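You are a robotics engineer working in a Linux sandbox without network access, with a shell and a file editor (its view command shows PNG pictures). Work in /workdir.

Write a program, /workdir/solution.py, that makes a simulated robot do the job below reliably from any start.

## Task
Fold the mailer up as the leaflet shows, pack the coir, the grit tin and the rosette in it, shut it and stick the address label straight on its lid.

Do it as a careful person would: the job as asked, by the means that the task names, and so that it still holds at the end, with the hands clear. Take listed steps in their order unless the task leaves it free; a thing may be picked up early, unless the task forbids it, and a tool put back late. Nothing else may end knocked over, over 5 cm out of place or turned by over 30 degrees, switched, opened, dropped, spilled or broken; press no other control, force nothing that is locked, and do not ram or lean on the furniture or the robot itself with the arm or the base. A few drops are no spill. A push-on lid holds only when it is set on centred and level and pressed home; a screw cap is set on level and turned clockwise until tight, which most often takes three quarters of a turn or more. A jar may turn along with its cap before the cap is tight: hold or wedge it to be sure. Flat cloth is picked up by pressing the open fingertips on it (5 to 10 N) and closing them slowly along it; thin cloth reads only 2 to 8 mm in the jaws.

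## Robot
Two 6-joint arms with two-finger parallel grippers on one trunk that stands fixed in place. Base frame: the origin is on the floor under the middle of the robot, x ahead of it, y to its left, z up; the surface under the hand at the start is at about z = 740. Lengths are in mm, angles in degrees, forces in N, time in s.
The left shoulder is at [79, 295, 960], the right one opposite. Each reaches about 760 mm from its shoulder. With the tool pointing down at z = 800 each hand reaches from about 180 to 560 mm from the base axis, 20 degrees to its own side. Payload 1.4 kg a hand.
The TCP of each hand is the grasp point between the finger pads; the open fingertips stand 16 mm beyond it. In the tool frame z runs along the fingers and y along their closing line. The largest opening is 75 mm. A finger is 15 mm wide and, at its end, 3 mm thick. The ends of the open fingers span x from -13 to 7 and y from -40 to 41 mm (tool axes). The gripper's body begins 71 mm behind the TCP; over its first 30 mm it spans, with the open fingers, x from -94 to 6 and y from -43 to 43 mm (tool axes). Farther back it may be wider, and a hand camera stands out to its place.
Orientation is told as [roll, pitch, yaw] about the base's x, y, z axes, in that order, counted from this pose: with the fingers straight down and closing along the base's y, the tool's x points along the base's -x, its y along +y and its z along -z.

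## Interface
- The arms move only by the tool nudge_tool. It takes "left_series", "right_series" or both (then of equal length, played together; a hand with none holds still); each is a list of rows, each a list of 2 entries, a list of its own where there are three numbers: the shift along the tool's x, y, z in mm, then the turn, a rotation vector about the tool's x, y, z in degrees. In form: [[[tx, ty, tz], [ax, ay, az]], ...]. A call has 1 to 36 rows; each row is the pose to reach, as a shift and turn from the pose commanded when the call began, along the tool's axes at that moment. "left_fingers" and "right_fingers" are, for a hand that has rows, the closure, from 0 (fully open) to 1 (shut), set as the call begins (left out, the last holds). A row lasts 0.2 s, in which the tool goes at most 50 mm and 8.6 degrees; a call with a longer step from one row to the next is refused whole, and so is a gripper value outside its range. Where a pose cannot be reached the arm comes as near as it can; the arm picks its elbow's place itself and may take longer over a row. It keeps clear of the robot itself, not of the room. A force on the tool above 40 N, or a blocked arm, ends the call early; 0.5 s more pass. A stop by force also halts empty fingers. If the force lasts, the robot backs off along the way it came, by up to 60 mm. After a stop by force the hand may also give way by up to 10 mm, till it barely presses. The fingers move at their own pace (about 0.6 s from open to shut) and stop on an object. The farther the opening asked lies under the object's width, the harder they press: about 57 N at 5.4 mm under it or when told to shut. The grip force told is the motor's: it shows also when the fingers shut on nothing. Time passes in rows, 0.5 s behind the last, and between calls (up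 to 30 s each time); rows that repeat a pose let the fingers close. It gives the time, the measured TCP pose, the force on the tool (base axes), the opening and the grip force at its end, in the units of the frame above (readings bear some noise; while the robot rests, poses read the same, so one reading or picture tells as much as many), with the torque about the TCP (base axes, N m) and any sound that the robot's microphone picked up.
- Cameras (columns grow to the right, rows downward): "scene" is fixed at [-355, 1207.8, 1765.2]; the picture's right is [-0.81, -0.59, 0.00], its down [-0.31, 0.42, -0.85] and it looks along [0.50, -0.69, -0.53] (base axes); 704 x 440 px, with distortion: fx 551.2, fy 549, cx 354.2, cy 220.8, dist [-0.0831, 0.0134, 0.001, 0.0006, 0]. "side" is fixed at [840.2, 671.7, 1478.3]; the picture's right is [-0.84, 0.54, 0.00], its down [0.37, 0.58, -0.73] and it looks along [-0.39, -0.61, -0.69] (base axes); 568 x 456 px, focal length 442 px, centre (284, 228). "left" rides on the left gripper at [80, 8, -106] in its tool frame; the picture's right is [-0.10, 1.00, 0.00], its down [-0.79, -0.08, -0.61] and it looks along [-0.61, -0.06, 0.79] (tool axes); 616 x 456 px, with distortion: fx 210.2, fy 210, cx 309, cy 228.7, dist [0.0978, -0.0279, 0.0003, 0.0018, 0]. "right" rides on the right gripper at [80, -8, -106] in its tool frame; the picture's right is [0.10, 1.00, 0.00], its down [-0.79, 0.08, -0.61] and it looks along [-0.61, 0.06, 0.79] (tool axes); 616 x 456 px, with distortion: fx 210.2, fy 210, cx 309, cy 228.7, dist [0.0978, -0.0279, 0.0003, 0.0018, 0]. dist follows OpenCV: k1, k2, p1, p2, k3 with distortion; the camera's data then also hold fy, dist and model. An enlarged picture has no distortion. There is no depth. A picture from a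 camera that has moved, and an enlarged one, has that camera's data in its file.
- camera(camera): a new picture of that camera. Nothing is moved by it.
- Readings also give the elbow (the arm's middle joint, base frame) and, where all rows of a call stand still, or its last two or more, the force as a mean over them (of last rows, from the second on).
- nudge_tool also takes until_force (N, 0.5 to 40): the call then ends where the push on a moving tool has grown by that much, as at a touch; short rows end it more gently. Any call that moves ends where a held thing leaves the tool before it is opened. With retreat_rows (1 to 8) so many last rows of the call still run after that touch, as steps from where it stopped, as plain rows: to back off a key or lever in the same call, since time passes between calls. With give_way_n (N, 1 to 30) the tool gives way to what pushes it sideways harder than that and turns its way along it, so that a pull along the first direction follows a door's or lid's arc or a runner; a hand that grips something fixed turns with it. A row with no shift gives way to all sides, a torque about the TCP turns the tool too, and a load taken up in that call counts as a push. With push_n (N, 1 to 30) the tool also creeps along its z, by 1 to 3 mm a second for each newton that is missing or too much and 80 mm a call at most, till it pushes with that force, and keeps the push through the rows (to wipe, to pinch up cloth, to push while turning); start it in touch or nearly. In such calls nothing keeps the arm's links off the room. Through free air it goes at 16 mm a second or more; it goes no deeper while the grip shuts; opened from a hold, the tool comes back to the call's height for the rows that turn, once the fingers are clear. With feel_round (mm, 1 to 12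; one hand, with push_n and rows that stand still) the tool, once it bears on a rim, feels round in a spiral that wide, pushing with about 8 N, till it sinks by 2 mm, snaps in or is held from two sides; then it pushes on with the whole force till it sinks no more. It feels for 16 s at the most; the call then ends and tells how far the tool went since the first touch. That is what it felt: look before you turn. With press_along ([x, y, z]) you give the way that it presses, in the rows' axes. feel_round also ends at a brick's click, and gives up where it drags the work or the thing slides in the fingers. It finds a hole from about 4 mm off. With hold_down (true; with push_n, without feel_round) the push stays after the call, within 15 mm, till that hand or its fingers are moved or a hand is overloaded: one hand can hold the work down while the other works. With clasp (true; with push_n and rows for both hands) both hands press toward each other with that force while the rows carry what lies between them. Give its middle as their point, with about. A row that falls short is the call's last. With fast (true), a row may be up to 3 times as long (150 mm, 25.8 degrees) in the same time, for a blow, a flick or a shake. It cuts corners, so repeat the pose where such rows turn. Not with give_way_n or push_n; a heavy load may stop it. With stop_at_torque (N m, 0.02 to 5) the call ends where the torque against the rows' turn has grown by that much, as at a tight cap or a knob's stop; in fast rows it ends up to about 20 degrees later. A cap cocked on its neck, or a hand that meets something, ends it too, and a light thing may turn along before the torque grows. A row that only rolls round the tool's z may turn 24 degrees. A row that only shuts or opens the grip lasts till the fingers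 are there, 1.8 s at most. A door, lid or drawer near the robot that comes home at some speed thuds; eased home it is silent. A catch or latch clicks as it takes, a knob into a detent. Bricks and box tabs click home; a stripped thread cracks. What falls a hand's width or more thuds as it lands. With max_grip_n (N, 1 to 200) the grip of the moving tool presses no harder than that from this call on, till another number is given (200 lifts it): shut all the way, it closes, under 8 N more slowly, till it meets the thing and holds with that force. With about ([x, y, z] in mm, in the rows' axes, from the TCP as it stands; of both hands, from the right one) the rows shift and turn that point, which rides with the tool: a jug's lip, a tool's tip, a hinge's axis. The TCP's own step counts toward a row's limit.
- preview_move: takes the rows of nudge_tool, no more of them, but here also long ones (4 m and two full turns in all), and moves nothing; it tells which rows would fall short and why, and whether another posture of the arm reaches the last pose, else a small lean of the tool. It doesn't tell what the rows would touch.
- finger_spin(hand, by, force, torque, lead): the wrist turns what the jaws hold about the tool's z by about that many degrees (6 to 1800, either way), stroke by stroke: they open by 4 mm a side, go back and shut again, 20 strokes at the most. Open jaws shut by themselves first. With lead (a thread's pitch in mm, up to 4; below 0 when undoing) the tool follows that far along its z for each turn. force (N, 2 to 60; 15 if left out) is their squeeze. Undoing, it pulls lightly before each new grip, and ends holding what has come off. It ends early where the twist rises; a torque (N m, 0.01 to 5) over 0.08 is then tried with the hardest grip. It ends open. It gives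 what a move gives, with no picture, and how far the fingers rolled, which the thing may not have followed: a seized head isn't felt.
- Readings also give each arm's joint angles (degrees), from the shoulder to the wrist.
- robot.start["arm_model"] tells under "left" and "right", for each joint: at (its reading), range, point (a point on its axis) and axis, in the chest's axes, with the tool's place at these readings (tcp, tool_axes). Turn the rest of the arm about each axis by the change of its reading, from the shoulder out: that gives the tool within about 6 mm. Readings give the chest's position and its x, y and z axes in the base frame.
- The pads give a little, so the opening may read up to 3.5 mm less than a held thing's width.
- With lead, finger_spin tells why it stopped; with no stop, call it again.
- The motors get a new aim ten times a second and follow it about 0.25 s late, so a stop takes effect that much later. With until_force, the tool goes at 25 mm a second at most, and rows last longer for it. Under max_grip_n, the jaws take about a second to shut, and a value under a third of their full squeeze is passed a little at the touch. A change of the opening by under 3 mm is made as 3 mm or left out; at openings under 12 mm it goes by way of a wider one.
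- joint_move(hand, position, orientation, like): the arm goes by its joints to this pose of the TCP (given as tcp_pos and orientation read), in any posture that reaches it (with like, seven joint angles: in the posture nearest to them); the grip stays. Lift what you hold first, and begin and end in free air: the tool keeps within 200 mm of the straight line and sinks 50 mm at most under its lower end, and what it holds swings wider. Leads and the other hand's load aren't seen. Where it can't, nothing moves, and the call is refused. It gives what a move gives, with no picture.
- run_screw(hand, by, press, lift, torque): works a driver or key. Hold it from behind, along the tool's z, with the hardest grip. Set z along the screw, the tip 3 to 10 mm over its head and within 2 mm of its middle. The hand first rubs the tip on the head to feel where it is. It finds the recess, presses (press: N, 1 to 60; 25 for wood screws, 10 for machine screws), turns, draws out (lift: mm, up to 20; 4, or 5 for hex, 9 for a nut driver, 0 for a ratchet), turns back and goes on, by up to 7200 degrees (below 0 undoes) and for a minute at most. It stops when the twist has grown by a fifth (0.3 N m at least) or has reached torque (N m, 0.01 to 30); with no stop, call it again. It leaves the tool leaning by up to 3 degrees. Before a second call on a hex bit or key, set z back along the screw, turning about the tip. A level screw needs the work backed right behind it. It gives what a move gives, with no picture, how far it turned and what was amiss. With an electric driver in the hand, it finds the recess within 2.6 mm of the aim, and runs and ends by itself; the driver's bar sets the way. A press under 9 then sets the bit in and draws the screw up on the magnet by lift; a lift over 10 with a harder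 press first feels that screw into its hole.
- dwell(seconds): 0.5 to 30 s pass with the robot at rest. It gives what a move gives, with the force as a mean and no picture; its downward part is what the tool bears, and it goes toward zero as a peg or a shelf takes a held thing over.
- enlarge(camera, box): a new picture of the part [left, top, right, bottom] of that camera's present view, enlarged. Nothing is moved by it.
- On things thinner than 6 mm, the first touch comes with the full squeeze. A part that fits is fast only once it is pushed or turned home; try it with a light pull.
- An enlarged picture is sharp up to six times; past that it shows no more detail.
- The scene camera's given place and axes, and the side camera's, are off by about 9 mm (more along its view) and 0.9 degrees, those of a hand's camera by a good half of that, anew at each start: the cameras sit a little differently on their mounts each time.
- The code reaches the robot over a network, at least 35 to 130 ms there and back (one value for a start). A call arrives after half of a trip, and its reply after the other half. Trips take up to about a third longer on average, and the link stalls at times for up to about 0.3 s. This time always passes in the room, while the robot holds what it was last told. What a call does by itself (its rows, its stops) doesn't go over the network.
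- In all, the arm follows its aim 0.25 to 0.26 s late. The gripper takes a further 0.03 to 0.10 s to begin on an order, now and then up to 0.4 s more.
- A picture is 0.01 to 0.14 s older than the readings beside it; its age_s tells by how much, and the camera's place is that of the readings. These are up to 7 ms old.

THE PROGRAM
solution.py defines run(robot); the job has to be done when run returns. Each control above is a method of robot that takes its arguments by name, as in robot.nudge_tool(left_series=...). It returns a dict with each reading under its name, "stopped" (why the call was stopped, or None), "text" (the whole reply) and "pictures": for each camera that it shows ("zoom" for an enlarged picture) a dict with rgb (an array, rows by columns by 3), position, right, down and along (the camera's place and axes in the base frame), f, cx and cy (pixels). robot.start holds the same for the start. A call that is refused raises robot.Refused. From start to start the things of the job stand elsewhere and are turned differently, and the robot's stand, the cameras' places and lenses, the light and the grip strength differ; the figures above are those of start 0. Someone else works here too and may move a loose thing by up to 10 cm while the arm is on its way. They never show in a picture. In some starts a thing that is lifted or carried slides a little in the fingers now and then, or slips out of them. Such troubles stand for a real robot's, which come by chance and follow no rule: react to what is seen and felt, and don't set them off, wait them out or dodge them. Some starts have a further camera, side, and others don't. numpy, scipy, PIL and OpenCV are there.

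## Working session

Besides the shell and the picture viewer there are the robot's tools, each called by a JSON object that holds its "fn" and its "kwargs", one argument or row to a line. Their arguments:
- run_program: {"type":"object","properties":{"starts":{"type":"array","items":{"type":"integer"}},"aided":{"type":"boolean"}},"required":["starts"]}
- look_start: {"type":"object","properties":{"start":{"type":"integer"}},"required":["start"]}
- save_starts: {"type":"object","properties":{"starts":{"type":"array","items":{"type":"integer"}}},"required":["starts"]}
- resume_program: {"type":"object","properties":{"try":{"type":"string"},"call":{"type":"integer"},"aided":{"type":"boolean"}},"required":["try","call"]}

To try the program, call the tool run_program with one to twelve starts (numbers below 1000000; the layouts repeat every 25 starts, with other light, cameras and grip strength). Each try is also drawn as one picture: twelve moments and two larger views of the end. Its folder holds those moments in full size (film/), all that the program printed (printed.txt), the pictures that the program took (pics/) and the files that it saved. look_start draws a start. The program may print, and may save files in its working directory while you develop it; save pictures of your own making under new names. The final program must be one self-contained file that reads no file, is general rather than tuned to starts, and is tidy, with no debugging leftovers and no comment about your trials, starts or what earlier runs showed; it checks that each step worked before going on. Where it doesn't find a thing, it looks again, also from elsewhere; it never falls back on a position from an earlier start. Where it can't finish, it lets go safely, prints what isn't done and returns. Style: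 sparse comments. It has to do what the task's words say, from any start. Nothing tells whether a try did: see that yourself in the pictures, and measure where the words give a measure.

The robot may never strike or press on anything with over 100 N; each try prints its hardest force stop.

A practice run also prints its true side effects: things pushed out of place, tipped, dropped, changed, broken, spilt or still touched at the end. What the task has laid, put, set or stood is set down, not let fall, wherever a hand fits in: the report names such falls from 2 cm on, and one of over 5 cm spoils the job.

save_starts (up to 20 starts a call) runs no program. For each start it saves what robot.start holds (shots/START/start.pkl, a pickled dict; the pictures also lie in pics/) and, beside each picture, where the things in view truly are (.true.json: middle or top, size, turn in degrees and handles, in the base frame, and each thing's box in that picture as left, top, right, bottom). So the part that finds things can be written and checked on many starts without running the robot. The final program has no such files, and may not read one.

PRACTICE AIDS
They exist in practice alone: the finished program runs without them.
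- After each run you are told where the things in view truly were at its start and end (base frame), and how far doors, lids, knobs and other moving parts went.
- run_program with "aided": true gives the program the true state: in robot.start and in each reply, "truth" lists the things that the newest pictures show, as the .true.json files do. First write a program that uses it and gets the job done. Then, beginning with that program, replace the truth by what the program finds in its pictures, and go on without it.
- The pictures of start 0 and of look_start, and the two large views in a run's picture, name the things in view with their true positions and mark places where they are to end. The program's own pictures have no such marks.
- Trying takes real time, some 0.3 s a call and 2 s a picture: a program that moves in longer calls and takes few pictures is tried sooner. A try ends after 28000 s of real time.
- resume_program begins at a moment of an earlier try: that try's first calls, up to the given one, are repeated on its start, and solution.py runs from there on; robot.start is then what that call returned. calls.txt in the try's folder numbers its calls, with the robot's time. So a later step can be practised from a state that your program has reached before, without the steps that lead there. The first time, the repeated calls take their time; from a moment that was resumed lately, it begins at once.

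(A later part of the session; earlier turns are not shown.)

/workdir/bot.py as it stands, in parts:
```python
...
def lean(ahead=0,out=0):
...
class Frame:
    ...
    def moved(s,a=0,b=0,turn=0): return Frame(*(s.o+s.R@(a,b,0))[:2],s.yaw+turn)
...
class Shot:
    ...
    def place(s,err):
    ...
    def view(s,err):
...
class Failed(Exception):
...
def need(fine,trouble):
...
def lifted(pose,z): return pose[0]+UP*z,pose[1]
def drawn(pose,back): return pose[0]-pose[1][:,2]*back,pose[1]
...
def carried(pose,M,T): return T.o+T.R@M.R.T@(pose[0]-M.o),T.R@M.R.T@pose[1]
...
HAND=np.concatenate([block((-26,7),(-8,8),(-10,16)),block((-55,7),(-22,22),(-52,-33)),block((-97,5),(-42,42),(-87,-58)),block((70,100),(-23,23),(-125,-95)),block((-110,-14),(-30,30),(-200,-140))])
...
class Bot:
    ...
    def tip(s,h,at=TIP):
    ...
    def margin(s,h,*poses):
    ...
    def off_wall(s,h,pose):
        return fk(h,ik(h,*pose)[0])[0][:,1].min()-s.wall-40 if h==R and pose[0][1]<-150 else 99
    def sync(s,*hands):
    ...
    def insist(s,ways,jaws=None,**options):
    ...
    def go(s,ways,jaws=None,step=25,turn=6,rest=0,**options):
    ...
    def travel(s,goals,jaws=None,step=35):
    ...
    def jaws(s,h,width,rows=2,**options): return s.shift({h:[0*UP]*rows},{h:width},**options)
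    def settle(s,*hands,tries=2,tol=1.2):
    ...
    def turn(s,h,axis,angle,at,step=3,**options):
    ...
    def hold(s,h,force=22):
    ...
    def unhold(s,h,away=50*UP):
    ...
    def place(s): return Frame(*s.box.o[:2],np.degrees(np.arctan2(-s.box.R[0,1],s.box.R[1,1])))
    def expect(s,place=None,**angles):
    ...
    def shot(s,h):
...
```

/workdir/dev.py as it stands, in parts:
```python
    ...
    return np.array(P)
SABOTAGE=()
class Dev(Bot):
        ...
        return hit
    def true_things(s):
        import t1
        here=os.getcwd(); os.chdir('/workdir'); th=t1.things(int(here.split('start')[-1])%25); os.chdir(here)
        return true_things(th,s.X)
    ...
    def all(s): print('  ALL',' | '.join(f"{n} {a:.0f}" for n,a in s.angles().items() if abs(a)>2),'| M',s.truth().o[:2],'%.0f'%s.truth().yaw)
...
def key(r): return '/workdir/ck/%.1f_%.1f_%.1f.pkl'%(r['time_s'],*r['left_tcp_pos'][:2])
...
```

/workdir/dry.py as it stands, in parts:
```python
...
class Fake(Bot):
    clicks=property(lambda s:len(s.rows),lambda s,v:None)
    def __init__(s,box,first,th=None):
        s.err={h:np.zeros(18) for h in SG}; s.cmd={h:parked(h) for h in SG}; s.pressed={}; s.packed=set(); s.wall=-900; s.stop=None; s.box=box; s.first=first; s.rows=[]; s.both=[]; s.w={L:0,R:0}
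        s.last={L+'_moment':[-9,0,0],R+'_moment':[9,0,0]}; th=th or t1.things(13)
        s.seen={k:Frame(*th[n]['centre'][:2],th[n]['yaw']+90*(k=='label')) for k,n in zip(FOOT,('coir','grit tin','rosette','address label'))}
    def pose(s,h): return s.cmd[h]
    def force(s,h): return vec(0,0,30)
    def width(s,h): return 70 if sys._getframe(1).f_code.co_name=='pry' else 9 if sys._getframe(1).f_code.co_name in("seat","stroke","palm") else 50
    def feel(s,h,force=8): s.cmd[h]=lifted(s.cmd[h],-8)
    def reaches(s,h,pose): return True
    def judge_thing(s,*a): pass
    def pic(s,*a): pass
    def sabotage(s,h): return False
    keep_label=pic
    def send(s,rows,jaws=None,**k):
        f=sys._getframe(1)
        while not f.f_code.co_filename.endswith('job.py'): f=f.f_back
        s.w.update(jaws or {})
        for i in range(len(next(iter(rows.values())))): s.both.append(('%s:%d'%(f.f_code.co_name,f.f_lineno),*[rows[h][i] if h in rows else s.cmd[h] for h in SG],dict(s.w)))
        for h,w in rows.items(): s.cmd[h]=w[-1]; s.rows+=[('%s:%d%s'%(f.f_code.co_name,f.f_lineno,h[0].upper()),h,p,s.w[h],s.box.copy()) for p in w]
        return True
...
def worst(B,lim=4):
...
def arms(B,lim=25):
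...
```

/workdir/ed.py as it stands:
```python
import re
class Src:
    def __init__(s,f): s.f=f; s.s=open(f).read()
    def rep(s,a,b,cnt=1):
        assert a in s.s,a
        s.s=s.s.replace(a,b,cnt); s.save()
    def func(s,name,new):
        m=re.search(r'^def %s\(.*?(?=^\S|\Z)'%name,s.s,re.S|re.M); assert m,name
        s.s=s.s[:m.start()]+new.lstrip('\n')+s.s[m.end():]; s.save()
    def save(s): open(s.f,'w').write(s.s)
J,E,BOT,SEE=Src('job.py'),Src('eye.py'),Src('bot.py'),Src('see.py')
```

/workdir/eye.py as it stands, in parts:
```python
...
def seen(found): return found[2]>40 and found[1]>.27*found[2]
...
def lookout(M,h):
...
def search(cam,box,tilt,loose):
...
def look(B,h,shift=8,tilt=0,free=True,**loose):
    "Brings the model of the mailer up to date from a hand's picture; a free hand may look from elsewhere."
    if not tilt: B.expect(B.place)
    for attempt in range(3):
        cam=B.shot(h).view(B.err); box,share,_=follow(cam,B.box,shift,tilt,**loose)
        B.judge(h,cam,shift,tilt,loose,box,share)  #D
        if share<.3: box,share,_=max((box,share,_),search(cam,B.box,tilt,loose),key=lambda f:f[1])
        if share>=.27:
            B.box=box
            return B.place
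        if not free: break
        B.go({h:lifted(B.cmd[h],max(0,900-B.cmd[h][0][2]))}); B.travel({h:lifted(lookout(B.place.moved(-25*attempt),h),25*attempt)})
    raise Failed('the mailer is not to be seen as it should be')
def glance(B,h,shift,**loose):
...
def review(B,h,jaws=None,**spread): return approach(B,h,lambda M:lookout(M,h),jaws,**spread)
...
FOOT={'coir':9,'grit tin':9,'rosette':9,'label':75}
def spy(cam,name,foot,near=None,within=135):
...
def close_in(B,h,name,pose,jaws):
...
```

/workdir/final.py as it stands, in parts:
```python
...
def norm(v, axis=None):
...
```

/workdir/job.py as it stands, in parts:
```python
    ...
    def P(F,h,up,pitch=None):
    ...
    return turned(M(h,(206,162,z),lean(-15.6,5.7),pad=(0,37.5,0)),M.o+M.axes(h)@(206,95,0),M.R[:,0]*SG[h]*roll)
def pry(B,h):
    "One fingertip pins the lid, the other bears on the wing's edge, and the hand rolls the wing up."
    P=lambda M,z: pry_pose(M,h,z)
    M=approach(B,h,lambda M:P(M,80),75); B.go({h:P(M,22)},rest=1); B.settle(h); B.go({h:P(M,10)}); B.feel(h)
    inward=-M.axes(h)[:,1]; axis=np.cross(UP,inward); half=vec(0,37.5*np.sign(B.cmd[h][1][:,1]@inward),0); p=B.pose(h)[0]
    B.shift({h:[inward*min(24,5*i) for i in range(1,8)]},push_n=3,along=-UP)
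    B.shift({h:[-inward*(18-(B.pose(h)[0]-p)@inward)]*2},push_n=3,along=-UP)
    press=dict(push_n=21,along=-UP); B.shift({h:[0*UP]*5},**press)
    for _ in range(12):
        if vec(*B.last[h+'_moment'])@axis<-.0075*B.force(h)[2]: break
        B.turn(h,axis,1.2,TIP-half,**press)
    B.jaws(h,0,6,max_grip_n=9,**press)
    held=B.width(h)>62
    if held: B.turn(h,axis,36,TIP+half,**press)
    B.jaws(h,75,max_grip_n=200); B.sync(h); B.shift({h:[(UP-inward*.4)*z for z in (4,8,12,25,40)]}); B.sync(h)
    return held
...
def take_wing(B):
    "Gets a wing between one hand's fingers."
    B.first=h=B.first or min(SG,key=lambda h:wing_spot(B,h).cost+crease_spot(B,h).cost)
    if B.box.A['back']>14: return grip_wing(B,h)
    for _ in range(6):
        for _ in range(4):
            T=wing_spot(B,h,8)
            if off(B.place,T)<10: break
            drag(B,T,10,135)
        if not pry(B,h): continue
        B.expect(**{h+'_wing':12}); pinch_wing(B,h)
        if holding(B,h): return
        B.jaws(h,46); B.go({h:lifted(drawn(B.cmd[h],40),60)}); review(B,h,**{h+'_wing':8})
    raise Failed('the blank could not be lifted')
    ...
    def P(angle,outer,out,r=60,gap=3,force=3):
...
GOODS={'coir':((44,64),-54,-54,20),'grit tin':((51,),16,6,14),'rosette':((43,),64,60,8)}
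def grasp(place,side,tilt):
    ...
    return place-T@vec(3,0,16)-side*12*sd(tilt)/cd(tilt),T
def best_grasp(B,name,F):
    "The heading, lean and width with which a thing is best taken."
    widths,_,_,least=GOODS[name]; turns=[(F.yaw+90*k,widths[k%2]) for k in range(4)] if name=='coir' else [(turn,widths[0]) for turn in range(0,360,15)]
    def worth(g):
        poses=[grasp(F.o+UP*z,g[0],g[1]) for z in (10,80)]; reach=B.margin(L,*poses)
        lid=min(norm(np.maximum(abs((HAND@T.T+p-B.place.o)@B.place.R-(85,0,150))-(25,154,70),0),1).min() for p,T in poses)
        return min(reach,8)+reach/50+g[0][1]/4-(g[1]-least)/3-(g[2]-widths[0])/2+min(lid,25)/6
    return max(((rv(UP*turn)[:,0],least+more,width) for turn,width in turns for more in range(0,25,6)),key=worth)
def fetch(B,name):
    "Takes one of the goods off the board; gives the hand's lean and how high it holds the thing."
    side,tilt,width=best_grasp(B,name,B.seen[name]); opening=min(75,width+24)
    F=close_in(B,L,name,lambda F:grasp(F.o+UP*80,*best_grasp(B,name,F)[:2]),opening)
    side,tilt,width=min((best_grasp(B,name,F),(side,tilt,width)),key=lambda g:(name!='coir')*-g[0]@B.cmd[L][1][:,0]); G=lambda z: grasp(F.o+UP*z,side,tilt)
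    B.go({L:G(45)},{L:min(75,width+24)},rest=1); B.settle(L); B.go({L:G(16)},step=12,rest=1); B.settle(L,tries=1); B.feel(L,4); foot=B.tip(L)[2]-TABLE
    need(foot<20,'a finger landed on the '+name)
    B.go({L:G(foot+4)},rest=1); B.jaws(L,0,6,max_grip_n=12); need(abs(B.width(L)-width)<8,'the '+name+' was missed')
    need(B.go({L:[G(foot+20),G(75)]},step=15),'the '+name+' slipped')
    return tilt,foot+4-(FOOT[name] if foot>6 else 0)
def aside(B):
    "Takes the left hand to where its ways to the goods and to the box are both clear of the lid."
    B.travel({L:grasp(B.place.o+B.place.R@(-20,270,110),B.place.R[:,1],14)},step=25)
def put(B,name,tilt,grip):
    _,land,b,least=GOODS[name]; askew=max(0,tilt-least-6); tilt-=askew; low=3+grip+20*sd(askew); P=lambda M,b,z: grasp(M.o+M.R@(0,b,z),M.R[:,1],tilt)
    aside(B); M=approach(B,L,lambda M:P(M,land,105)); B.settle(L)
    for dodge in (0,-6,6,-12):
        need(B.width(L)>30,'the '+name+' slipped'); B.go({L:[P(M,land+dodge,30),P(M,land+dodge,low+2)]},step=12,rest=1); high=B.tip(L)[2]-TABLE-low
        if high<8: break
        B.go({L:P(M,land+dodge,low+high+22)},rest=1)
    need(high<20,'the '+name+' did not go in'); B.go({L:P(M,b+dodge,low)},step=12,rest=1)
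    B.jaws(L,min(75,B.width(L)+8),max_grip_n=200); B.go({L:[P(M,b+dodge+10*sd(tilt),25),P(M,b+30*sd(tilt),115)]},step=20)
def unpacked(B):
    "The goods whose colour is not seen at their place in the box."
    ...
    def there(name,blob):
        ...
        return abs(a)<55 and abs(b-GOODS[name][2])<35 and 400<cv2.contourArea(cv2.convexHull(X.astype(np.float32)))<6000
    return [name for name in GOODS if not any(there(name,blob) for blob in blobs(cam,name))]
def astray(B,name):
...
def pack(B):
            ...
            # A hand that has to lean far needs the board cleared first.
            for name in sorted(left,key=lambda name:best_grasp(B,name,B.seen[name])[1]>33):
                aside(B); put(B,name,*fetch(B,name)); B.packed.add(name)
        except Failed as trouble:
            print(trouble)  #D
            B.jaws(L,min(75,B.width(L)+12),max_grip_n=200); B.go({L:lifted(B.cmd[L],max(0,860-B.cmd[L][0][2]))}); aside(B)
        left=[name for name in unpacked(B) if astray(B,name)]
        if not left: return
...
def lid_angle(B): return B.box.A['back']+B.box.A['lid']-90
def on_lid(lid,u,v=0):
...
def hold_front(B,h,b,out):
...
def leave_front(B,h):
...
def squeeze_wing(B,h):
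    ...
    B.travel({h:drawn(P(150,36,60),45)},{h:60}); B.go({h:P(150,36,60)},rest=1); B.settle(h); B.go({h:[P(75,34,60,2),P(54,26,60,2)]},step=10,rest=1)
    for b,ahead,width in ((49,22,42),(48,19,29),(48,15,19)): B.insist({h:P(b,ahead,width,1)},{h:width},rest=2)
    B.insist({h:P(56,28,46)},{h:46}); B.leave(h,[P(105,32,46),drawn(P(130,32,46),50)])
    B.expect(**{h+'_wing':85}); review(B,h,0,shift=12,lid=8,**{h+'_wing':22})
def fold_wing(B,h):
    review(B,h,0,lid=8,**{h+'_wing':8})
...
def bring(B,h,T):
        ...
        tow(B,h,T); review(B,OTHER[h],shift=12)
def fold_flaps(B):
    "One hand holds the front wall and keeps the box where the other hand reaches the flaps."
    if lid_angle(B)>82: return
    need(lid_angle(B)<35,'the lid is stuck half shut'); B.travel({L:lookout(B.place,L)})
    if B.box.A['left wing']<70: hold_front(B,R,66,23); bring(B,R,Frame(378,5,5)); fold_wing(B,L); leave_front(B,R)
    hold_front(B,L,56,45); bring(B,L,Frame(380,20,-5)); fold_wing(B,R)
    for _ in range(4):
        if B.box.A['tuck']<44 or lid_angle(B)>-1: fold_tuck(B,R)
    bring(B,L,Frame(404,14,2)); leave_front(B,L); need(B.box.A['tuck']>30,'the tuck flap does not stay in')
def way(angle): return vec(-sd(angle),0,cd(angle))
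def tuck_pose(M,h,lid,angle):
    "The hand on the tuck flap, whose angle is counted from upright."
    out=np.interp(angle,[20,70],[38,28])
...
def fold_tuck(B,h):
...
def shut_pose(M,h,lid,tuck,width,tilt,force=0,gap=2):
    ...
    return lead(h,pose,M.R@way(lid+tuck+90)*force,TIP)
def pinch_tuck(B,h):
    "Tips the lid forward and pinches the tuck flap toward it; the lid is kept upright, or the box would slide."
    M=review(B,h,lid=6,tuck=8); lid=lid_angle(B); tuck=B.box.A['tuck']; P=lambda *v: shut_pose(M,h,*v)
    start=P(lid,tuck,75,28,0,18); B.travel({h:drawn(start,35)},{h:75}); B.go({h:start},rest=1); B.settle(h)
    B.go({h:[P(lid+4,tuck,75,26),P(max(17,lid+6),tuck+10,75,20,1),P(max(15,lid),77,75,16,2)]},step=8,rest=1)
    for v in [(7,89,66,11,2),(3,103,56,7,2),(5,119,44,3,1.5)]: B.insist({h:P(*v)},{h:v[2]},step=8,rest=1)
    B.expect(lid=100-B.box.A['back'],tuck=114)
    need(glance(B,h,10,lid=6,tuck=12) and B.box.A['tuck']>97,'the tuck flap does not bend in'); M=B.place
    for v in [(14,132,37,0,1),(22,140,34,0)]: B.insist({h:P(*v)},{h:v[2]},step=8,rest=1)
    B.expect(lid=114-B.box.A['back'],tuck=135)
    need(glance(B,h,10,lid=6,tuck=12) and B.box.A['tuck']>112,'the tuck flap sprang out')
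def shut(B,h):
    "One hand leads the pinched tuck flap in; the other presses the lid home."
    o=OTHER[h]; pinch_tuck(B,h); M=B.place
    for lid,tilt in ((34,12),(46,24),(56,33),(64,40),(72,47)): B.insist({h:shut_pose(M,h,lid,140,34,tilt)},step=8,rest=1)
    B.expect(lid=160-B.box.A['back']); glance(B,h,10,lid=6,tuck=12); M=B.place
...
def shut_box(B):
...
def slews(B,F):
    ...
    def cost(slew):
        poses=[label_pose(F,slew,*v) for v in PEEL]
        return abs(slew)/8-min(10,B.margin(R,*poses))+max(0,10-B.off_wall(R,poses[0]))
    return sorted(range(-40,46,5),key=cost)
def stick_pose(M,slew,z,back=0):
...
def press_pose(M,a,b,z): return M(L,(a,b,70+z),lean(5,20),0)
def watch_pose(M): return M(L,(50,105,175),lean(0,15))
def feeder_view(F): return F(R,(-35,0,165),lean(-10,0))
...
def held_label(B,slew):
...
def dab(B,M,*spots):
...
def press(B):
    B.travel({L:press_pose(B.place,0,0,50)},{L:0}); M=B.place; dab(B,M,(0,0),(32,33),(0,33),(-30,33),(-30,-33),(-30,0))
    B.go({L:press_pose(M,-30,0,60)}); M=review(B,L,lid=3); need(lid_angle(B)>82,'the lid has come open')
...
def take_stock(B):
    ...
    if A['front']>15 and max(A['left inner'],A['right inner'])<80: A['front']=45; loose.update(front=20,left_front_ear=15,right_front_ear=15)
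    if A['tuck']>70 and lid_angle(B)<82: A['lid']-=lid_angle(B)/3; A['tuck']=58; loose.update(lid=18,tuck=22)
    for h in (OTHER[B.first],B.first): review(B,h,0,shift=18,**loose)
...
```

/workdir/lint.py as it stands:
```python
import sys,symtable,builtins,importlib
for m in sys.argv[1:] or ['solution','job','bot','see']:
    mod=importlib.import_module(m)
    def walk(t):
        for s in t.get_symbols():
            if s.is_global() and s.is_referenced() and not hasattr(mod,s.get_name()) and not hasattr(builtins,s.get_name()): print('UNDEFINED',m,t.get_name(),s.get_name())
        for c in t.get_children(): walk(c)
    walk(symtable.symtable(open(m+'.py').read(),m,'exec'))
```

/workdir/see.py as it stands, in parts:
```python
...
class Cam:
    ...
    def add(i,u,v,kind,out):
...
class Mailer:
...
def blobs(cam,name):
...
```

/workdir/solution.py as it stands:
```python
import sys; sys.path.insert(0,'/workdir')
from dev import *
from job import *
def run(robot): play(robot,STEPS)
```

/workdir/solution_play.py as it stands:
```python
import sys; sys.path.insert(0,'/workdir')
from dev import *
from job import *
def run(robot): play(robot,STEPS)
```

```bash
cd /workdir && cp job.py keep/job_180b.py && cp eye.py keep/eye_180b.py && cp bot.py keep/bot_180b.py && cat > e1.py <<'E'
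from ed import *
BOT.rep("-s.wall-40 if","-s.wall-55 if")
J.rep("+max(0,10-B.off_wall(R,poses[0]))","+max(0,-B.off_wall(R,poses[0]))")
E.func('approach','''
def approach(B,h,pose,jaws=None,eye=None,step=35,**spread):
    "Goes to a pose by the mailer and looks, till the mailer is seen to stay put."
    for _ in range(4):
        goal=pose(B.place); B.travel({h:goal},None if jaws is None else {h:jaws},step); M=look(B,eye or h,**spread)
        if norm(pose(M)[0]-B.cmd[h][0])<25: return M
    raise Failed('the mailer does not stay put')
''')
E.rep("""        if share<.3: box,share,_=max((box,share,_),search(cam,B.box,tilt,loose),key=lambda f:f[1])
""","""        if share<.3:
            other,better,_=search(cam,B.box,tilt,loose)
            if better>share+.03: box,share=other,better
""")
# pry
J.rep("def pry(B,h):","def pry(B,h,bias):")
J.rep("""    B.jaws(h,0,6,max_grip_n=9,**press)
""","""    if bias: B.turn(h,axis,bias,TIP-half,**press)
    B.jaws(h,0,6,max_grip_n=9,**press)
""")
J.rep("""    for _ in range(6):
        for _ in range(4):
            T=wing_spot""","""    for bias in (0,1.2,2.4,0,-1.2,1.2):
        for _ in range(4):
            T=wing_spot""")
J.rep("if not pry(B,h): continue","if not pry(B,h,bias): continue")
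# packing
J.func('best_grasp','''
def grasps(B,name,F):
    "The headings, leans and widths with which a thing may be taken, the best first."
    widths,_,_,least=GOODS[name]; turns=[(turn,widths[0],0) for turn in range(0,360,15)]
    if name=='coir': turns=[(F.yaw+90*k+off,widths[k%2],abs(off)) for k in range(4) for off in (0,-12,12) if not (off and k%2)]
    def worth(option):
        side,tilt,width,askew=option; poses=[grasp(F.o+UP*z,side,tilt) for z in (10,80)]; reach=B.margin(L,*poses)
        lid=min(norm(np.maximum(abs((HAND@T.T+p-B.place.o)@B.place.R-(85,0,150))-(25,154,70),0),1).min() for p,T in poses)
        return min(reach,8)+reach/50+side[1]/4-(tilt-least)/3-(width-widths[0])/2+min(lid,25)/6-askew/4
    options=[(rv(UP*turn)[:,0],least+more,width,askew) for turn,width,askew in turns for more in range(0,25,6)]
    return [option[:3] for option in sorted(options,key=worth,reverse=True)]
def best_grasp(B,name,F):
    ranked=grasps(B,name,F)
    def fine(side,tilt,_):
        poses=[grasp(F.o+(-6,0,10),side,tilt),grasp(F.o+UP*80,side,tilt)]
        return B.margin(L,*poses)>14 or all(B.reaches(L,pose) for pose in poses)
    return next((option for option in ranked[:15] if fine(*option)),ranked[0])
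''')
J.func('fetch','''
def fetch(B,name):
    "Takes one of the goods off the board; gives the pose there, the hand's lean and how high it holds the thing."
    planned=[]
    def above(F):
        planned[:]=F.yaw,*best_grasp(B,name,F)
        return grasp(F.o+UP*80,*planned[1:3])
    F=close_in(B,L,name,above,75); yaw,side,tilt,width=planned
    if name=='coir': side=rv(UP*((F.yaw-yaw+90)%180-90))@side
    G=lambda z: grasp(F.o+UP*z,side,tilt)
    B.go({L:G(45)},{L:min(75,width+24)},rest=1); B.settle(L); B.go({L:G(16)},step=12,rest=1); B.settle(L,tries=1); B.feel(L,4); foot=B.tip(L)[2]-TABLE
    need(foot<20,'a finger landed on the '+name)
    B.go({L:G(foot+4)},rest=1); B.jaws(L,0,6,max_grip_n=12); need(abs(B.width(L)-width)<8,'the '+name+' was missed')
    need(B.go({L:[G(foot+20),G(75)]},step=15),'the '+name+' slipped')
    return G(foot+4),tilt,foot+4-(FOOT[name] if foot>6 else 0)
''')
J.rep("""    "Takes the left hand to where its ways to the goods and to the box are both clear of the lid."
""","""    "Takes the left hand to where its ways to the goods and to the box are both clear of the lid."
""")
J.rep("aside(B); M=approach(B,L,lambda M:P(M,land,105)); B.settle(L)","aside(B); approach(B,L,lambda M:P(M,land,105),eye=R); B.settle(L); glance(B,L,3); M=B.place")
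J.rep("""def unpacked(B):""","""def rise(B): B.go({L:lifted(B.cmd[L],max(0,860-B.cmd[L][0][2]))}); aside(B)
def carry(B,name):
    "Takes one of the goods to the box, or else back to the board."
    aside(B); home,tilt,grip=fetch(B,name)
    try: put(B,name,tilt,grip)
    except Failed:
        if B.width(L)>30: rise(B); B.travel({L:lifted(home,70)},step=20); B.go({L:home},step=12,rest=1)
        raise
def unpacked(B):""")
J.rep("""    return [name for name in GOODS if not any(there(name,blob) for blob in blobs(cam,name))]""",
"""    return [name for name in GOODS if not any(there(name,blob) for blob in blobs(cam,name)) and not spy(cam,name,3,M,90)]""")
J.rep("""key=lambda name:best_grasp(B,name,B.seen[name])[1]>33):
                aside(B); put(B,name,*fetch(B,name)); B.packed.add(name)""","""key=lambda name:grasps(B,name,B.seen[name])[0][1]>33):
                carry(B,name); B.packed.add(name)""")
J.rep("max_grip_n=200); B.go({L:lifted(B.cmd[L],max(0,860-B.cmd[L][0][2]))}); aside(B)\n","max_grip_n=200); rise(B)\n")
# wings
J.rep("""    for b,ahead,width in ((49,22,42),(48,19,29),(48,15,19)): B.insist({h:P(b,ahead,width,1)},{h:width},rest=2)
""","""    for b,ahead,width in ((49,22,42),(48,19,29),(48,15,19)): B.insist({h:P(b,ahead,width,1)},{h:width},rest=2)
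    for b in (56,48,62):
        if B.width(h)>24: B.insist({h:P(b,20,38,1)},{h:B.width(h)+5},rest=1); B.insist({h:P(b,15,19,1)},{h:19-(b-48)/4},rest=2)
""")
# shutting
J.func('fold_flaps','''
def fold_flaps(B):
    "One hand holds the front wall and keeps the box where the other hand reaches the flaps."
    B.travel({L:lookout(B.place,L)})
    if B.box.A['tuck']>80: return
    need(lid_angle(B)<35,'the lid is stuck half shut')
    if B.box.A['left wing']<70: hold_front(B,R,66,23); bring(B,R,Frame(378,5,5)); fold_wing(B,L); leave_front(B,R)
    hold_front(B,L,56,45); bring(B,L,Frame(380,20,-5)); fold_wing(B,R)
    for _ in range(4):
        if B.box.A['tuck']<44 or lid_angle(B)>-1: fold_tuck(B,R)
    bring(B,L,Frame(404,14,2)); leave_front(B,L); need(B.box.A['tuck']>30,'the tuck flap does not stay in')
''')
J.func('pinch_tuck','''
def pinch_tuck(B,h):
    "Tips the lid forward and pinches the tuck flap toward it. The lid is kept upright, or the box would slide."
    review(B,h,lid=6,tuck=8); lid=lid_angle(B); tuck=B.box.A['tuck']; more=max(0,lid-10)*(tuck>80)
    start=lambda M: shut_pose(M,h,lid,tuck,75,28 if tuck<80 else lid+10,0,18 if tuck<80 else 10)
    def pinch(*keys):
        for lid,tuck,width,tilt,force in keys: B.insist({h:shut_pose(B.place,h,lid+more,tuck,width,tilt+more,force)},{h:width},step=8,rest=1)
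        B.expect(lid=lid+more+94-B.box.A['back'],tuck=tuck-5)
        return glance(B,h,10,lid=6,tuck=12) and B.box.A['tuck']>tuck-25
    M=approach(B,h,lambda M:drawn(start(M),35),75,OTHER[h]); B.go({h:start(M)},rest=1); B.settle(h)
    if tuck<80:
        B.go({h:[shut_pose(M,h,*v) for v in ((lid+4,tuck,75,26),(max(17,lid+6),tuck+10,75,20,1),(max(15,lid),77,75,16,2))]},step=8,rest=1)
    need(pinch(*[(7,89,66,11,2)]*int(tuck<80),(3,103,56,7,2),(5,119,44,3,1.5)),'the tuck flap does not bend in')
    need(pinch((14,132,37,0,1),(22,140,34,0,0)),'the tuck flap sprang out')
''')
J.func('shut','''
def lower_lid(B,h):
    "Leads the pinched tuck flap in. The wings may push the box along as they enter."
    for keys in [((34,12),(46,24))]+[((56,33),(64,40),(72,47))]*3:
        was=lid_angle(B); keys=[key for key in keys if key[0]>was]
        for lid,tilt in keys: B.insist({h:shut_pose(B.place,h,lid,140,34,tilt)},step=8,rest=1)
        if keys: B.expect(lid=lid+86-B.box.A['back'])
        glance(B,OTHER[h],12,lid=12,tuck=6); glance(B,h,4,lid=4,tuck=12)
        if B.sabotage_lid(): raise Failed('sabotage')  #D
        if lid_angle(B)>63: return
    raise Failed('the lid does not come down')
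def shut(B,h):
    "One hand holds the tuck flap in; the other presses the lid home."
    o=OTHER[h]; pinch_tuck(B,h); lower_lid(B,h); M=B.place
    Q=lambda lid,gap: M(o,on_lid(lid,55,-gap)+(0,45,0),lean(-3,25),0)
    B.travel({o:Q(72,70)},{o:0}); B.go({o:Q(72,2)},step=10,rest=1); B.insist({h:drawn(B.cmd[h],55)},step=8,rest=1); B.jaws(h,50)
    B.go({o:[Q(lid,-3) for lid in (80,86,92)]},step=5,rest=1); need(55<B.tip(o)[2]-TABLE<85,'the lid does not go home'); B.hold(o,15)
    B.go({h:lifted(carried(B.cmd[h],M,M.moved(0,SG[h]*60)),25)}); B.travel({h:lookout(M,h)}); B.unhold(o,70*UP)
    B.expect(lid=85,tuck=90,left_wing=90,right_wing=90); review(B,o,shift=15,lid=14,tuck=8)
''')
J.func('stick','''
def offer(B):
    "Brings the label over the lid, high enough for its hanging end; gives how it sits in the fingers, if it is seen."
    B.go({R:lifted(B.cmd[R],max(0,950-B.cmd[R][0][2]))},step=15); review(B,L,0)
    M=approach(B,R,lambda M:stick_pose(M,B.slew,135),eye=L,step=20); B.go({R:stick_pose(M,B.slew,62)},step=15,rest=1); B.settle(R)
    B.travel({L:watch_pose(M)})
    return held_label(B,B.slew)
def stick(B):
    "Lays the label's far end on the lid, pins it and draws the fingers off the near end."
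    found=offer(B)
    print('slip',found)  #D
    if found is None:
        F=B.seen['label']; B.travel({R:lifted(B.cmd[R],70),L:lookout(B.place,L)}); B.travel({R:lifted(feeder_view(F),55)},step=20)
        need(spy(B.shot(R).view(B.err),'label',FOOT['label'],F) is None,'the label stayed on the feeder'); found=offer(B)
    M=B.place; a,b,turn=(0,0,0) if found is None else found; P=lambda *v: stick_pose(M.moved(-a,-b),B.slew-turn,*v)
    B.go({R:P(55)},rest=1); B.settle(R); B.go({R:[P(z) for z in (44,36,28,20,11,2)]},step=3,rest=2)
    B.travel({L:press_pose(M,32,0,50)}); dab(B,M,(32,0),(32,-33)); B.go({L:[press_pose(M,8,-33,18),press_pose(M,8,-33,8)]},rest=1); B.hold(L,15)
    B.jaws(R,12); B.hold(L,15); B.go({R:P(2,40)},step=5,rest=1); B.unhold(L,25*UP); B.go({R:P(65,50)}); B.travel({R:lookout(M,R)})
''')
J.rep("B.travel({L:press_pose(B.place,0,0,50)},{L:0}); M=B.place; dab(","M=approach(B,L,lambda M:press_pose(M,0,0,50),0,R); dab(")
J.rep("    if A['tuck']>70 and lid_angle(B)<82: A['lid']-=lid_angle(B)/3; A['tuck']=58; loose.update(lid=18,tuck=22)",
      "    if A['tuck']>70 and lid_angle(B)<82: A['lid']-=lid_angle(B)/2; A['tuck']*=.65; loose.update(lid=18,tuck=22)")
D=Src('dev.py')
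D.rep("    def true_things(s):","""    def sabotage_lid(s):
        k=int(os.getcwd().split('start')[-1]); s.lids=getattr(s,'lids',0)+1
        return SABOTAGE_LID.get(k)==s.lids
    def true_things(s):""")
D.rep("SABOTAGE=()","SABOTAGE=(); SABOTAGE_LID={}")
Y=Src('dry.py'); Y.rep("    keep_label=pic","    def sabotage_lid(s): return False\n    keep_label=pic")
E
python3 e1.py && python3 lint.py job eye; grep -n "tuck" runs/17[6-9]*/log.txt | grep -i "FAILED\|ALL" | cut -c1-200 | head; grep -A3 "release:" runs/179_start*/log.txt | grep -o "lid=[-0-9]* tuck=[0-9]*" | head -20
```

```text
runs/176_start49/log.txt:500:  ALL front 89 | back 91 | lid -20 | tuck 10 | left front ear 90 | left back ear 90 | left wing -16 | left outer 90 | left top 78 | left inner 102 | right front ear 90 | r
runs/179_start52/log.txt:536:  ALL front 89 | back 91 | lid 91 | tuck 88 | left front ear 90 | left back ear 90 | left wing 89 | left outer 90 | left top 89 | left inner 90 | right front ear 90 | righ
runs/179_start52/log.txt:628:  ALL front 89 | back 91 | lid 91 | tuck 88 | left front ear 90 | left back ear 90 | left wing 89 | left outer 90 | left top 89 | left inner 90 | right front ear 90 | righ
runs/179_start52/log.txt:668:  ALL front 89 | back 91 | lid 91 | tuck 88 | left front ear 90 | left back ear 90 | left wing 89 | left outer 90 | left top 89 | left inner 90 | right front ear 90 | righ
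runs/179_start57/log.txt:552:  ALL front 91 | back 91 | lid 59 | tuck 37 | left front ear 90 | left back ear 90 | left wing 88 | left outer 90 | left top 89 | left inner 91 | right front ear 90 | righ
runs/179_start62/log.txt:596:  ALL front 89 | back 91 | lid 90 | tuck 89 | left front ear 90 | left back ear 90 | left wing 89 | left outer 90 | left top 85 | left inner 95 | right front ear 90 | righ
runs/179_start62/log.txt:625:  ALL front 89 | back 91 | lid 90 | tuck 89 | left front ear 90 | left back ear 90 | left wing 89 | left outer 90 | left top 85 | left inner 95 | right front ear 90 | righ
runs/179_start72/log.txt:547:  ALL front 91 | back 91 | lid 59 | tuck 37 | left front ear 90 | left back ear 90 | left wing 88 | left outer 90 | left top 81 | left inner 98 | right front ear 90 | righ
runs/179_start72/log.txt:560:FAILED shut_box the lid is stuck half shut
runs/179_start72/log.txt:561:  ALL front 91 | back 91 | lid 59 | tuck 37 | left front ear 90 | left back ear 90 | left wing 88 | left outer 90 | left top 81 | left inner 98 | right front ear 90 | righ
```

```bash
cd /workdir && cat > e2.py <<'E'
from ed import *
J.func('pinch_tuck','''
def pinch_tuck(B,h):
    "Tips the lid forward and pinches the tuck flap toward it. The lid is kept upright, or the box would slide."
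    review(B,h,lid=6,tuck=8); lid=lid_angle(B); tuck=B.box.A['tuck']; bent=tuck>66; more=max(0,lid-8)*bent
    start=lambda M: shut_pose(M,h,lid,tuck,75,lid+3 if bent else 28,0,12 if bent else 18)
    def pinch(*keys):
        for lid,bend,width,tilt,force in keys:
            if bend>tuck: B.insist({h:shut_pose(B.place,h,lid+more,bend,width,tilt+more,force)},{h:width},step=8,rest=1)
        B.expect(lid=lid+more+94-B.box.A['back'],tuck=bend-5)
        return glance(B,h,10,lid=6,tuck=12) and B.box.A['tuck']>bend-25
    M=approach(B,h,lambda M:drawn(start(M),35+25*bent),75,OTHER[h]); B.go({h:start(M)},rest=1); B.settle(h)
    if not bent:
        B.go({h:[shut_pose(M,h,*v) for v in ((lid+4,tuck,75,26),(max(17,lid+6),tuck+10,75,20,1),(max(15,lid),77,75,16,2))]},step=8,rest=1)
    need(pinch((7,89,66,11,2),(3,103,56,7,2),(5,119,44,3,1.5)),'the tuck flap does not bend in')
    need(pinch((14,132,37,0,1),(22,140,34,0,0)),'the tuck flap sprang out')
''')
J.rep("if B.box.A['tuck']>80: return","if B.box.A['tuck']>66: return")
J.rep("A['tuck']*=.65;","A['tuck']*=.57;")
J.rep("step=8,rest=1); B.jaws(h,50)\n","step=8,rest=1)\n")
E
python3 e2.py && python3 lint.py job eye; time python3 t9.py 2 11 17 18 24 | cut -c1-420; cat > t55.py <<'E'
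from dry import *
for lid,tuck,x in ((21,80,404),(35,85,385),(10,70,404),(35,98,365)):
    B=Fake(Mailer((x,14,740),np.eye(3),dict(front=90,back=90,lid=lid,tuck=tuck,**{h+' '+k:88 for h in SG for k in ('outer','top','inner','front ear','back ear','wing')})),L)
    B.cmd={h:lookout(B.place,h) for h in SG}
    fold_flaps(B); shut_box(B); print(lid,tuck,x,worst(B,6),arms(B,30))
E
python3 t55.py
```

```text
2 l 295,30,-0 405,-30,4 392,-16,16 385,-20,12 340,0,4 385,-50,-0 404,10,-0 404,14,2 410,10,20 | peel:550RT -7 peel:551RT -5 peel:553RT -8 peel:555RT -7 peel:556RT -5 offer:566RT -3 offer:567RT -14 |  |  | wall (99, 'anchor:296R')
11 l 310,60,-0 405,50,4 391,66,28 385,60,4 385,90,-4 385,0,-0 404,10,-0 404,14,2 425,10,-0 | drag:32RT -16 drag:34RT -29 drag:40RT -19 stick:578R -2J4 |  |  | wall (13, 'peel:550R')
17 l 280,-30,20 405,-30,4 392,-16,16 385,-10,4 385,-10,-4 385,-10,-0 404,10,-0 404,14,2 410,110,4 | drag:40LT -18 drag:42LT -18 drag:43LT -0 raise_back:115RT -18 raise_back:116L -1J3 raise_back:116RT -10 stick:580R 1J4 |  |  | wall (99, 'anchor:296R')
18 l 310,50,4 405,30,4 392,45,24 385,40,4 385,50,-8 385,0,-0 404,10,-0 404,14,2 410,0,36 |  |  |  | wall (12, 'peel:550R')
24 l 295,0,20 405,0,4 392,-16,16 385,-70,4 385,0,-4 385,0,-0 404,10,-0 404,14,2 410,0,28 | drag:40LT -3 drag:42LT -3 raise_back:115RT -3 |  |  | wall (99, 'anchor:296R')
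21 80 404  
35 85 385 shut:502LT -0 
10 70 404 pinch_tuck:483L 1J4 
35 98 365 shut:502LT -20 shut:504LT -19 
real	1m11.455s
user	1m10.188s
sys	0m0.070s
```

```bash
cd /workdir && sed -i 's/SABOTAGE_LID={}/SABOTAGE_LID={79:1,81:2}/' dev.py && cp solution_play.py solution.py && cp job.py keep/job_181.py
```

```text
(no output)
```

{"fn": "run_program", "kwargs": {
  "starts": [28,36,42,40,85,75,79,80,81,84,95,99],
  "aided": true
}}

```text
start 28: the program ran to its end; ended at 1184 s after 731 calls; force stops 1, the hardest at 40 N; side effects: none; picture: runs/181_start28/film.png
truly, at the start (base frame, mm): mailer middle [357.0, 59.0, 741.0], turned -109.0 degrees; coir middle [546.0, 377.0, 760.0], turned -99.0 degrees; mailer inside top [361.0, 58.0, 743.0], turned -109.0 degrees; grit tin middle [462.0, 390.0, 760.0], turned -99.0 degrees; rosette middle [380.0, 404.0, 766.0], turned -99.0 degrees; address label middle [417.0, -331.0, 815.0], turned -70.0 degrees; mailer left front ear middle [307.0, 213.0, 741.0], turned to -0.0 degrees (shut 90.0, open 0.0); label feeder middle [452.0, -318.0, 777.0], turned -70.0 degrees; mailer left wall top middle [414.0, 226.0, 741.0], turned to 0.0 degrees (shut 90.0, open 0.0); mailer left inner wall middle [426.0, 261.0, 741.0], turned to 0.0 degrees (shut 90.0, open 0.0); mailer left outer wall middle [402.0, 190.0, 741.0], turned to 0.0 degrees (shut 90.0, open 0.0); mailer front wall middle [264.0, 91.0, 741.0], turned to 0.0 degrees (shut 90.0, open 0.0); goods board middle [462.0, 390.0, 744.0], turned -99.0 degrees; mailer right inner wall middle [288.0, -142.0, 741.0], turned to 0.0 degrees (shut 90.0, open 0.0); mailer left back ear middle [491.0, 150.0, 741.0], turned to 0.0 degrees (shut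 90.0, open 0.0); mailer right wall top middle [300.0, -107.0, 741.0], turned to 0.0 degrees (shut 90.0, open 0.0)
truly, at the end (base frame, mm): mailer middle [414.0, -3.0, 741.0], turned -73.0 degrees; coir middle [422.0, -50.0, 754.0], turned 107.0 degrees; grit tin middle [404.0, 7.0, 754.0], turned -141.0 degrees; rosette middle [394.0, 53.0, 760.0], turned -127.0 degrees; address label middle [412.0, -2.0, 810.0], turned -73.0 degrees; mailer left wall top middle [385.0, 93.0, 811.0], turned to 84.0 degrees (shut 90.0, open 0.0); mailer right wall top middle [443.0, -99.0, 811.0], turned to 84.3 degrees (shut 90.0, open 0.0); label feeder middle [452.0, -319.0, 777.0], turned -70.0 degrees; mailer left front ear middle [351.0, 82.0, 775.0], turned to 89.6 degrees (shut 90.0, open 0.0); mailer right front ear middle [409.0, -109.0, 775.0], turned to 89.6 degrees (shut 90.0, open 0.0); mailer left outer wall middle [384.0, 96.0, 776.0], turned to 89.6 degrees (shut 90.0, open 0.0); mailer left lid wing middle [388.0, 85.0, 782.0], turned to 89.2 degrees (shut 90.0, open 0.0); mailer left inner wall middle [386.0, 89.0, 777.0], turned to 95.3 degrees (shut 90.0, open 0.0); mailer right outer wall middle [444.0, -102.0, 776.0], turned to 89.6 degrees (shut 90.0, open 0.0); mailer right lid wing middle [442.0, -91.0, 782.0], turned to 89.2 degrees (shut 90.0, open 0.0); mailer right inner wall middle [442.0, -95.0, 777.0], turned to 95.1 degrees (shut 90.0, open 0.0)
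truly, parts that move: mailer left front ear turns from 90 (shut) to 0 (open) degrees: -0 at the start, -0 to 172 on the way, 89.6 at the end; mailer left wall top turns from 90 (shut) to 0 (open) degrees: 0 at the start, 0 to 99.2 on the way, 84 at the end; mailer left inner wall turns from 90 (shut) to 0 (open) degrees: 0 at the start, 0 to 104.5 on the way, 95.3 at the end; mailer left outer wall turns from 90 (shut) to 0 (open) degrees: 0 at the start, -0.3 to 90.4 on the way, 89.6 at the end; mailer front wall turns from 90 (shut) to 0 (open) degrees: 0 at the start, 0 to 91.1 on the way, 89.3 at the end; mailer right inner wall turns from 90 (shut) to 0 (open) degrees: 0 at the start, 0 to 114.4 on the way, 95.1 at the end; mailer left back ear turns from 90 (shut) to 0 (open) degrees: 0 at the start, -78.8 to 172 on the way, 89.6 at the end; mailer right wall top turns from 90 (shut) to 0 (open) degrees: 0 at the start, 0 to 88.9 on the way, 84.3 at the end

start 36: the program ran to its end; ended at 1141 s after 654 calls; force stops 0; side effects: none; picture: runs/181_start36/film.png
truly, at the start (base frame, mm): mailer middle [296.0, 68.0, 741.0], turned -123.0 degrees; coir middle [444.0, 429.0, 760.0], turned -90.0 degrees; mailer inside top [299.0, 66.0, 743.0], turned -123.0 degrees; grit tin middle [359.0, 429.0, 760.0], turned -90.0 degrees; rosette middle [275.0, 430.0, 766.0], turned -90.0 degrees; address label middle [365.0, -290.0, 815.0], turned -79.0 degrees; mailer front wall middle [213.0, 121.0, 741.0], turned to 0.0 degrees (shut 90.0, open 0.0); mailer right outer wall middle [221.0, -48.0, 741.0], turned to 0.0 degrees (shut 90.0, open 0.0); mailer back wall middle [379.0, 15.0, 741.0], turned to -0.0 degrees (shut 90.0, open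 0.0); mailer right front ear middle [144.0, 12.0, 741.0], turned to -0.0 degrees (shut 90.0, open 0.0); mailer right wall top middle [201.0, -80.0, 741.0], turned to 0.0 degrees (shut 90.0, open 0.0); mailer right back ear middle [308.0, -93.0, 741.0], turned to 0.0 degrees (shut 90.0, open 0.0); mailer left outer wall middle [370.0, 185.0, 741.0], turned to 0.0 degrees (shut 90.0, open 0.0); goods board middle [359.0, 429.0, 744.0], turned -90.0 degrees; mailer left front ear middle [283.0, 229.0, 741.0], turned to -0.0 degrees (shut 90.0, open 0.0); mailer right inner wall middle [181.0, -111.0, 741.0], turned to 0.0 degrees (shut 90.0, open 0.0)
truly, at the end (base frame, mm): mailer middle [402.0, 5.0, 741.0], turned -89.0 degrees; coir middle [401.0, -41.0, 754.0], turned 91.0 degrees; mailer inside top [406.0, 5.0, 743.0], turned -89.0 degrees; grit tin middle [402.0, 18.0, 754.0], turned -133.0 degrees; rosette middle [398.0, 71.0, 760.0], turned -117.0 degrees; address label middle [404.0, 6.0, 811.0], turned -90.0 degrees; mailer left wall top middle [400.0, 105.0, 811.0], turned to 89.0 degrees (shut 90.0, open 0.0); mailer right wall top middle [404.0, -95.0, 812.0], turned to 73.8 degrees (shut 90.0, open 0.0); label feeder middle [402.0, -283.0, 777.0], turned -79.0 degrees; mailer left front ear middle [365.0, 104.0, 775.0], turned to 89.6 degrees (shut 90.0, open 0.0); mailer left outer wall middle [400.0, 108.0, 776.0], turned to 89.6 degrees (shut 90.0, open 0.0); mailer right outer wall middle [404.0, -99.0, 776.0], turned to 89.8 degrees (shut 90.0, open 0.0); mailer left lid wing middle [401.0, 97.0, 782.0], turned to 89.7 degrees (shut 90.0, open 0.0); mailer right lid wing middle [404.0, -88.0, 782.0], turned to 89.2 degrees (shut 90.0, open 0.0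); mailer right inner wall middle [404.0, -92.0, 778.0], turned to 105.4 degrees (shut 90.0, open 0.0); mailer left inner wall middle [400.0, 101.0, 777.0], turned to 90.4 degrees (shut 90.0, open 0.0)
truly, parts that move: mailer front wall turns from 90 (shut) to 0 (open) degrees: 0 at the start, 0 to 91.1 on the way, 89.3 at the end; mailer right outer wall turns from 90 (shut) to 0 (open) degrees: 0 at the start, -6.6 to 90.4 on the way, 89.8 at the end; mailer back wall turns from 90 (shut) to 0 (open) degrees: -0 at the start, -0.1 to 162.2 on the way, 91 at the end; mailer right front ear turns from 90 (shut) to 0 (open) degrees: -0 at the start, -1.4 to 167.6 on the way, 89.6 at the end; mailer right wall top turns from 90 (shut) to 0 (open) degrees: 0 at the start, 0 to 79.6 on the way, 73.8 at the end; mailer right back ear turns from 90 (shut) to 0 (open) degrees: 0 at the start, -78 to 172 on the way, 89.6 at the end; mailer left outer wall turns from 90 (shut) to 0 (open) degrees: 0 at the start, -0.3 to 90.4 on the way, 89.6 at the end; mailer left front ear turns from 90 (shut) to 0 (open) degrees: -0 at the start, -0 to 172 on the way, 89.6 at the end

start 42: the program ran to its end; ended at 973 s after 579 calls; force stops 0; side effects: none; picture: runs/181_start42/film.png
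truly, at the start (base frame, mm): mailer middle [335.0, -7.0, 741.0], turned -113.0 degrees; coir middle [224.0, 290.0, 760.0], turned 103.0 degrees; mailer inside top [339.0, -9.0, 743.0], turned -113.0 degrees; grit tin middle [307.0, 308.0, 760.0], turned 103.0 degrees; rosette middle [389.0, 325.0, 766.0], turned 103.0 degrees; address label middle [401.0, -362.0, 815.0], turned -119.0 degrees; goods board middle [307.0, 308.0, 744.0], turned 103.0 degrees; mailer front wall middle [245.0, 31.0, 741.0], turned to 0.0 degrees (shut 90.0, open 0.0); mailer left front ear middle [296.0, 149.0, 741.0], turned to -0.0 degrees (shut 90.0, open 0.0); mailer right outer wall middle [282.0, -134.0, 741.0], turned to 0.0 degrees (shut 90.0, open 0.0); mailer right front ear middle [196.0, -88.0, 741.0], turned to -0.0 degrees (shut 90.0, open 0.0); mailer left inner wall middle [418.0, 189.0, 741.0], turned to 0.0 degrees (shut 90.0, open 0.0); mailer left wall top middle [403.0, 155.0, 741.0], turned to 0.0 degrees (shut 90.0, open 0.0); mailer right wall top middle [267.0, -169.0, 741.0], turned to 0.0 degrees (shut 90.0, open 0.0); mailer left outer wall middle [389.0, 120.0, 741.0], turned to 0.0 degrees (shut 90.0, open 0.0); mailer back wall middle [426.0, -45.0, 741.0], turned to -0.0 degrees (shut 90.0, open 0.0)
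truly, at the end (base frame, mm): mailer middle [420.0, 10.0, 741.0], turned -73.0 degrees; coir middle [435.0, -44.0, 754.0], turned 113.0 degrees; mailer inside top [424.0, 11.0, 743.0], turned -73.0 degrees; grit tin middle [418.0, 16.0, 754.0], turned 103.0 degrees; rosette middle [405.0, 65.0, 760.0], turned 88.0 degrees; address label middle [420.0, 12.0, 810.0], turned -72.0 degrees; mailer left wall top middle [391.0, 105.0, 811.0], turned to 79.7 degrees (shut 90.0, open 0.0); mailer right wall top middle [449.0, -86.0, 811.0], turned to 82.0 degrees (shut 90.0, open 0.0); mailer left front ear middle [357.0, 95.0, 775.0], turned to 89.6 degrees (shut 90.0, open 0.0); mailer right front ear middle [415.0, -96.0, 775.0], turned to 89.6 degrees (shut 90.0, open 0.0); mailer left outer wall middle [390.0, 109.0, 776.0], turned to 89.7 degrees (shut 90.0, open 0.0); mailer left lid wing middle [393.0, 98.0, 782.0], turned to 89.2 degrees (shut 90.0, open 0.0); mailer left inner wall middle [392.0, 102.0, 778.0], turned to 99.6 degrees (shut 90.0, open 0.0); mailer right outer wall middle [450.0, -89.0, 776.0], turned to 89.7 degrees (shut 90.0, open 0.0); mailer right lid wing middle [448.0, -78.0, 782.0], turned to 89.2 degrees (shut 90.0, open 0.0); mailer right inner wall middle [448.0, -82.0, 777.0], turned to 97.4 degrees (shut 90.0, open 0.0)
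truly, parts that move: mailer front wall turns from 90 (shut) to 0 (open) degrees: 0 at the start, 0 to 90.5 on the way, 89.3 at the end; mailer left front ear turns from 90 (shut) to 0 (open) degrees: -0 at the start, -0 to 165.5 on the way, 89.6 at the end; mailer right outer wall turns from 90 (shut) to 0 (open) degrees: 0 at the start, -0.3 to 90.4 on the way, 89.7 at the end; mailer right front ear turns from 90 (shut) to 0 (open) degrees: -0 at the start, -0 to 172 on the way, 89.6 at the end; mailer left inner wall turns from 90 (shut) to 0 (open) degrees: 0 at the start, 0 to 103.4 on the way, 99.6 at the end; mailer left wall top turns from 90 (shut) to 0 (open) degrees: 0 at the start, 0 to 91 on the way, 79.7 at the end; mailer right wall top turns from 90 (shut) to 0 (open) degrees: 0 at the start, 0 to 99.5 on the way, 82 at the end; mailer left outer wall turns from 90 (shut) to 0 (open) degrees: 0 at the start, 0 to 90.4 on the way, 89.7 at the end

start 40: the program ran to its end; ended at 1036 s after 610 calls; force stops 0; side effects: none; picture: runs/181_start40/film.png
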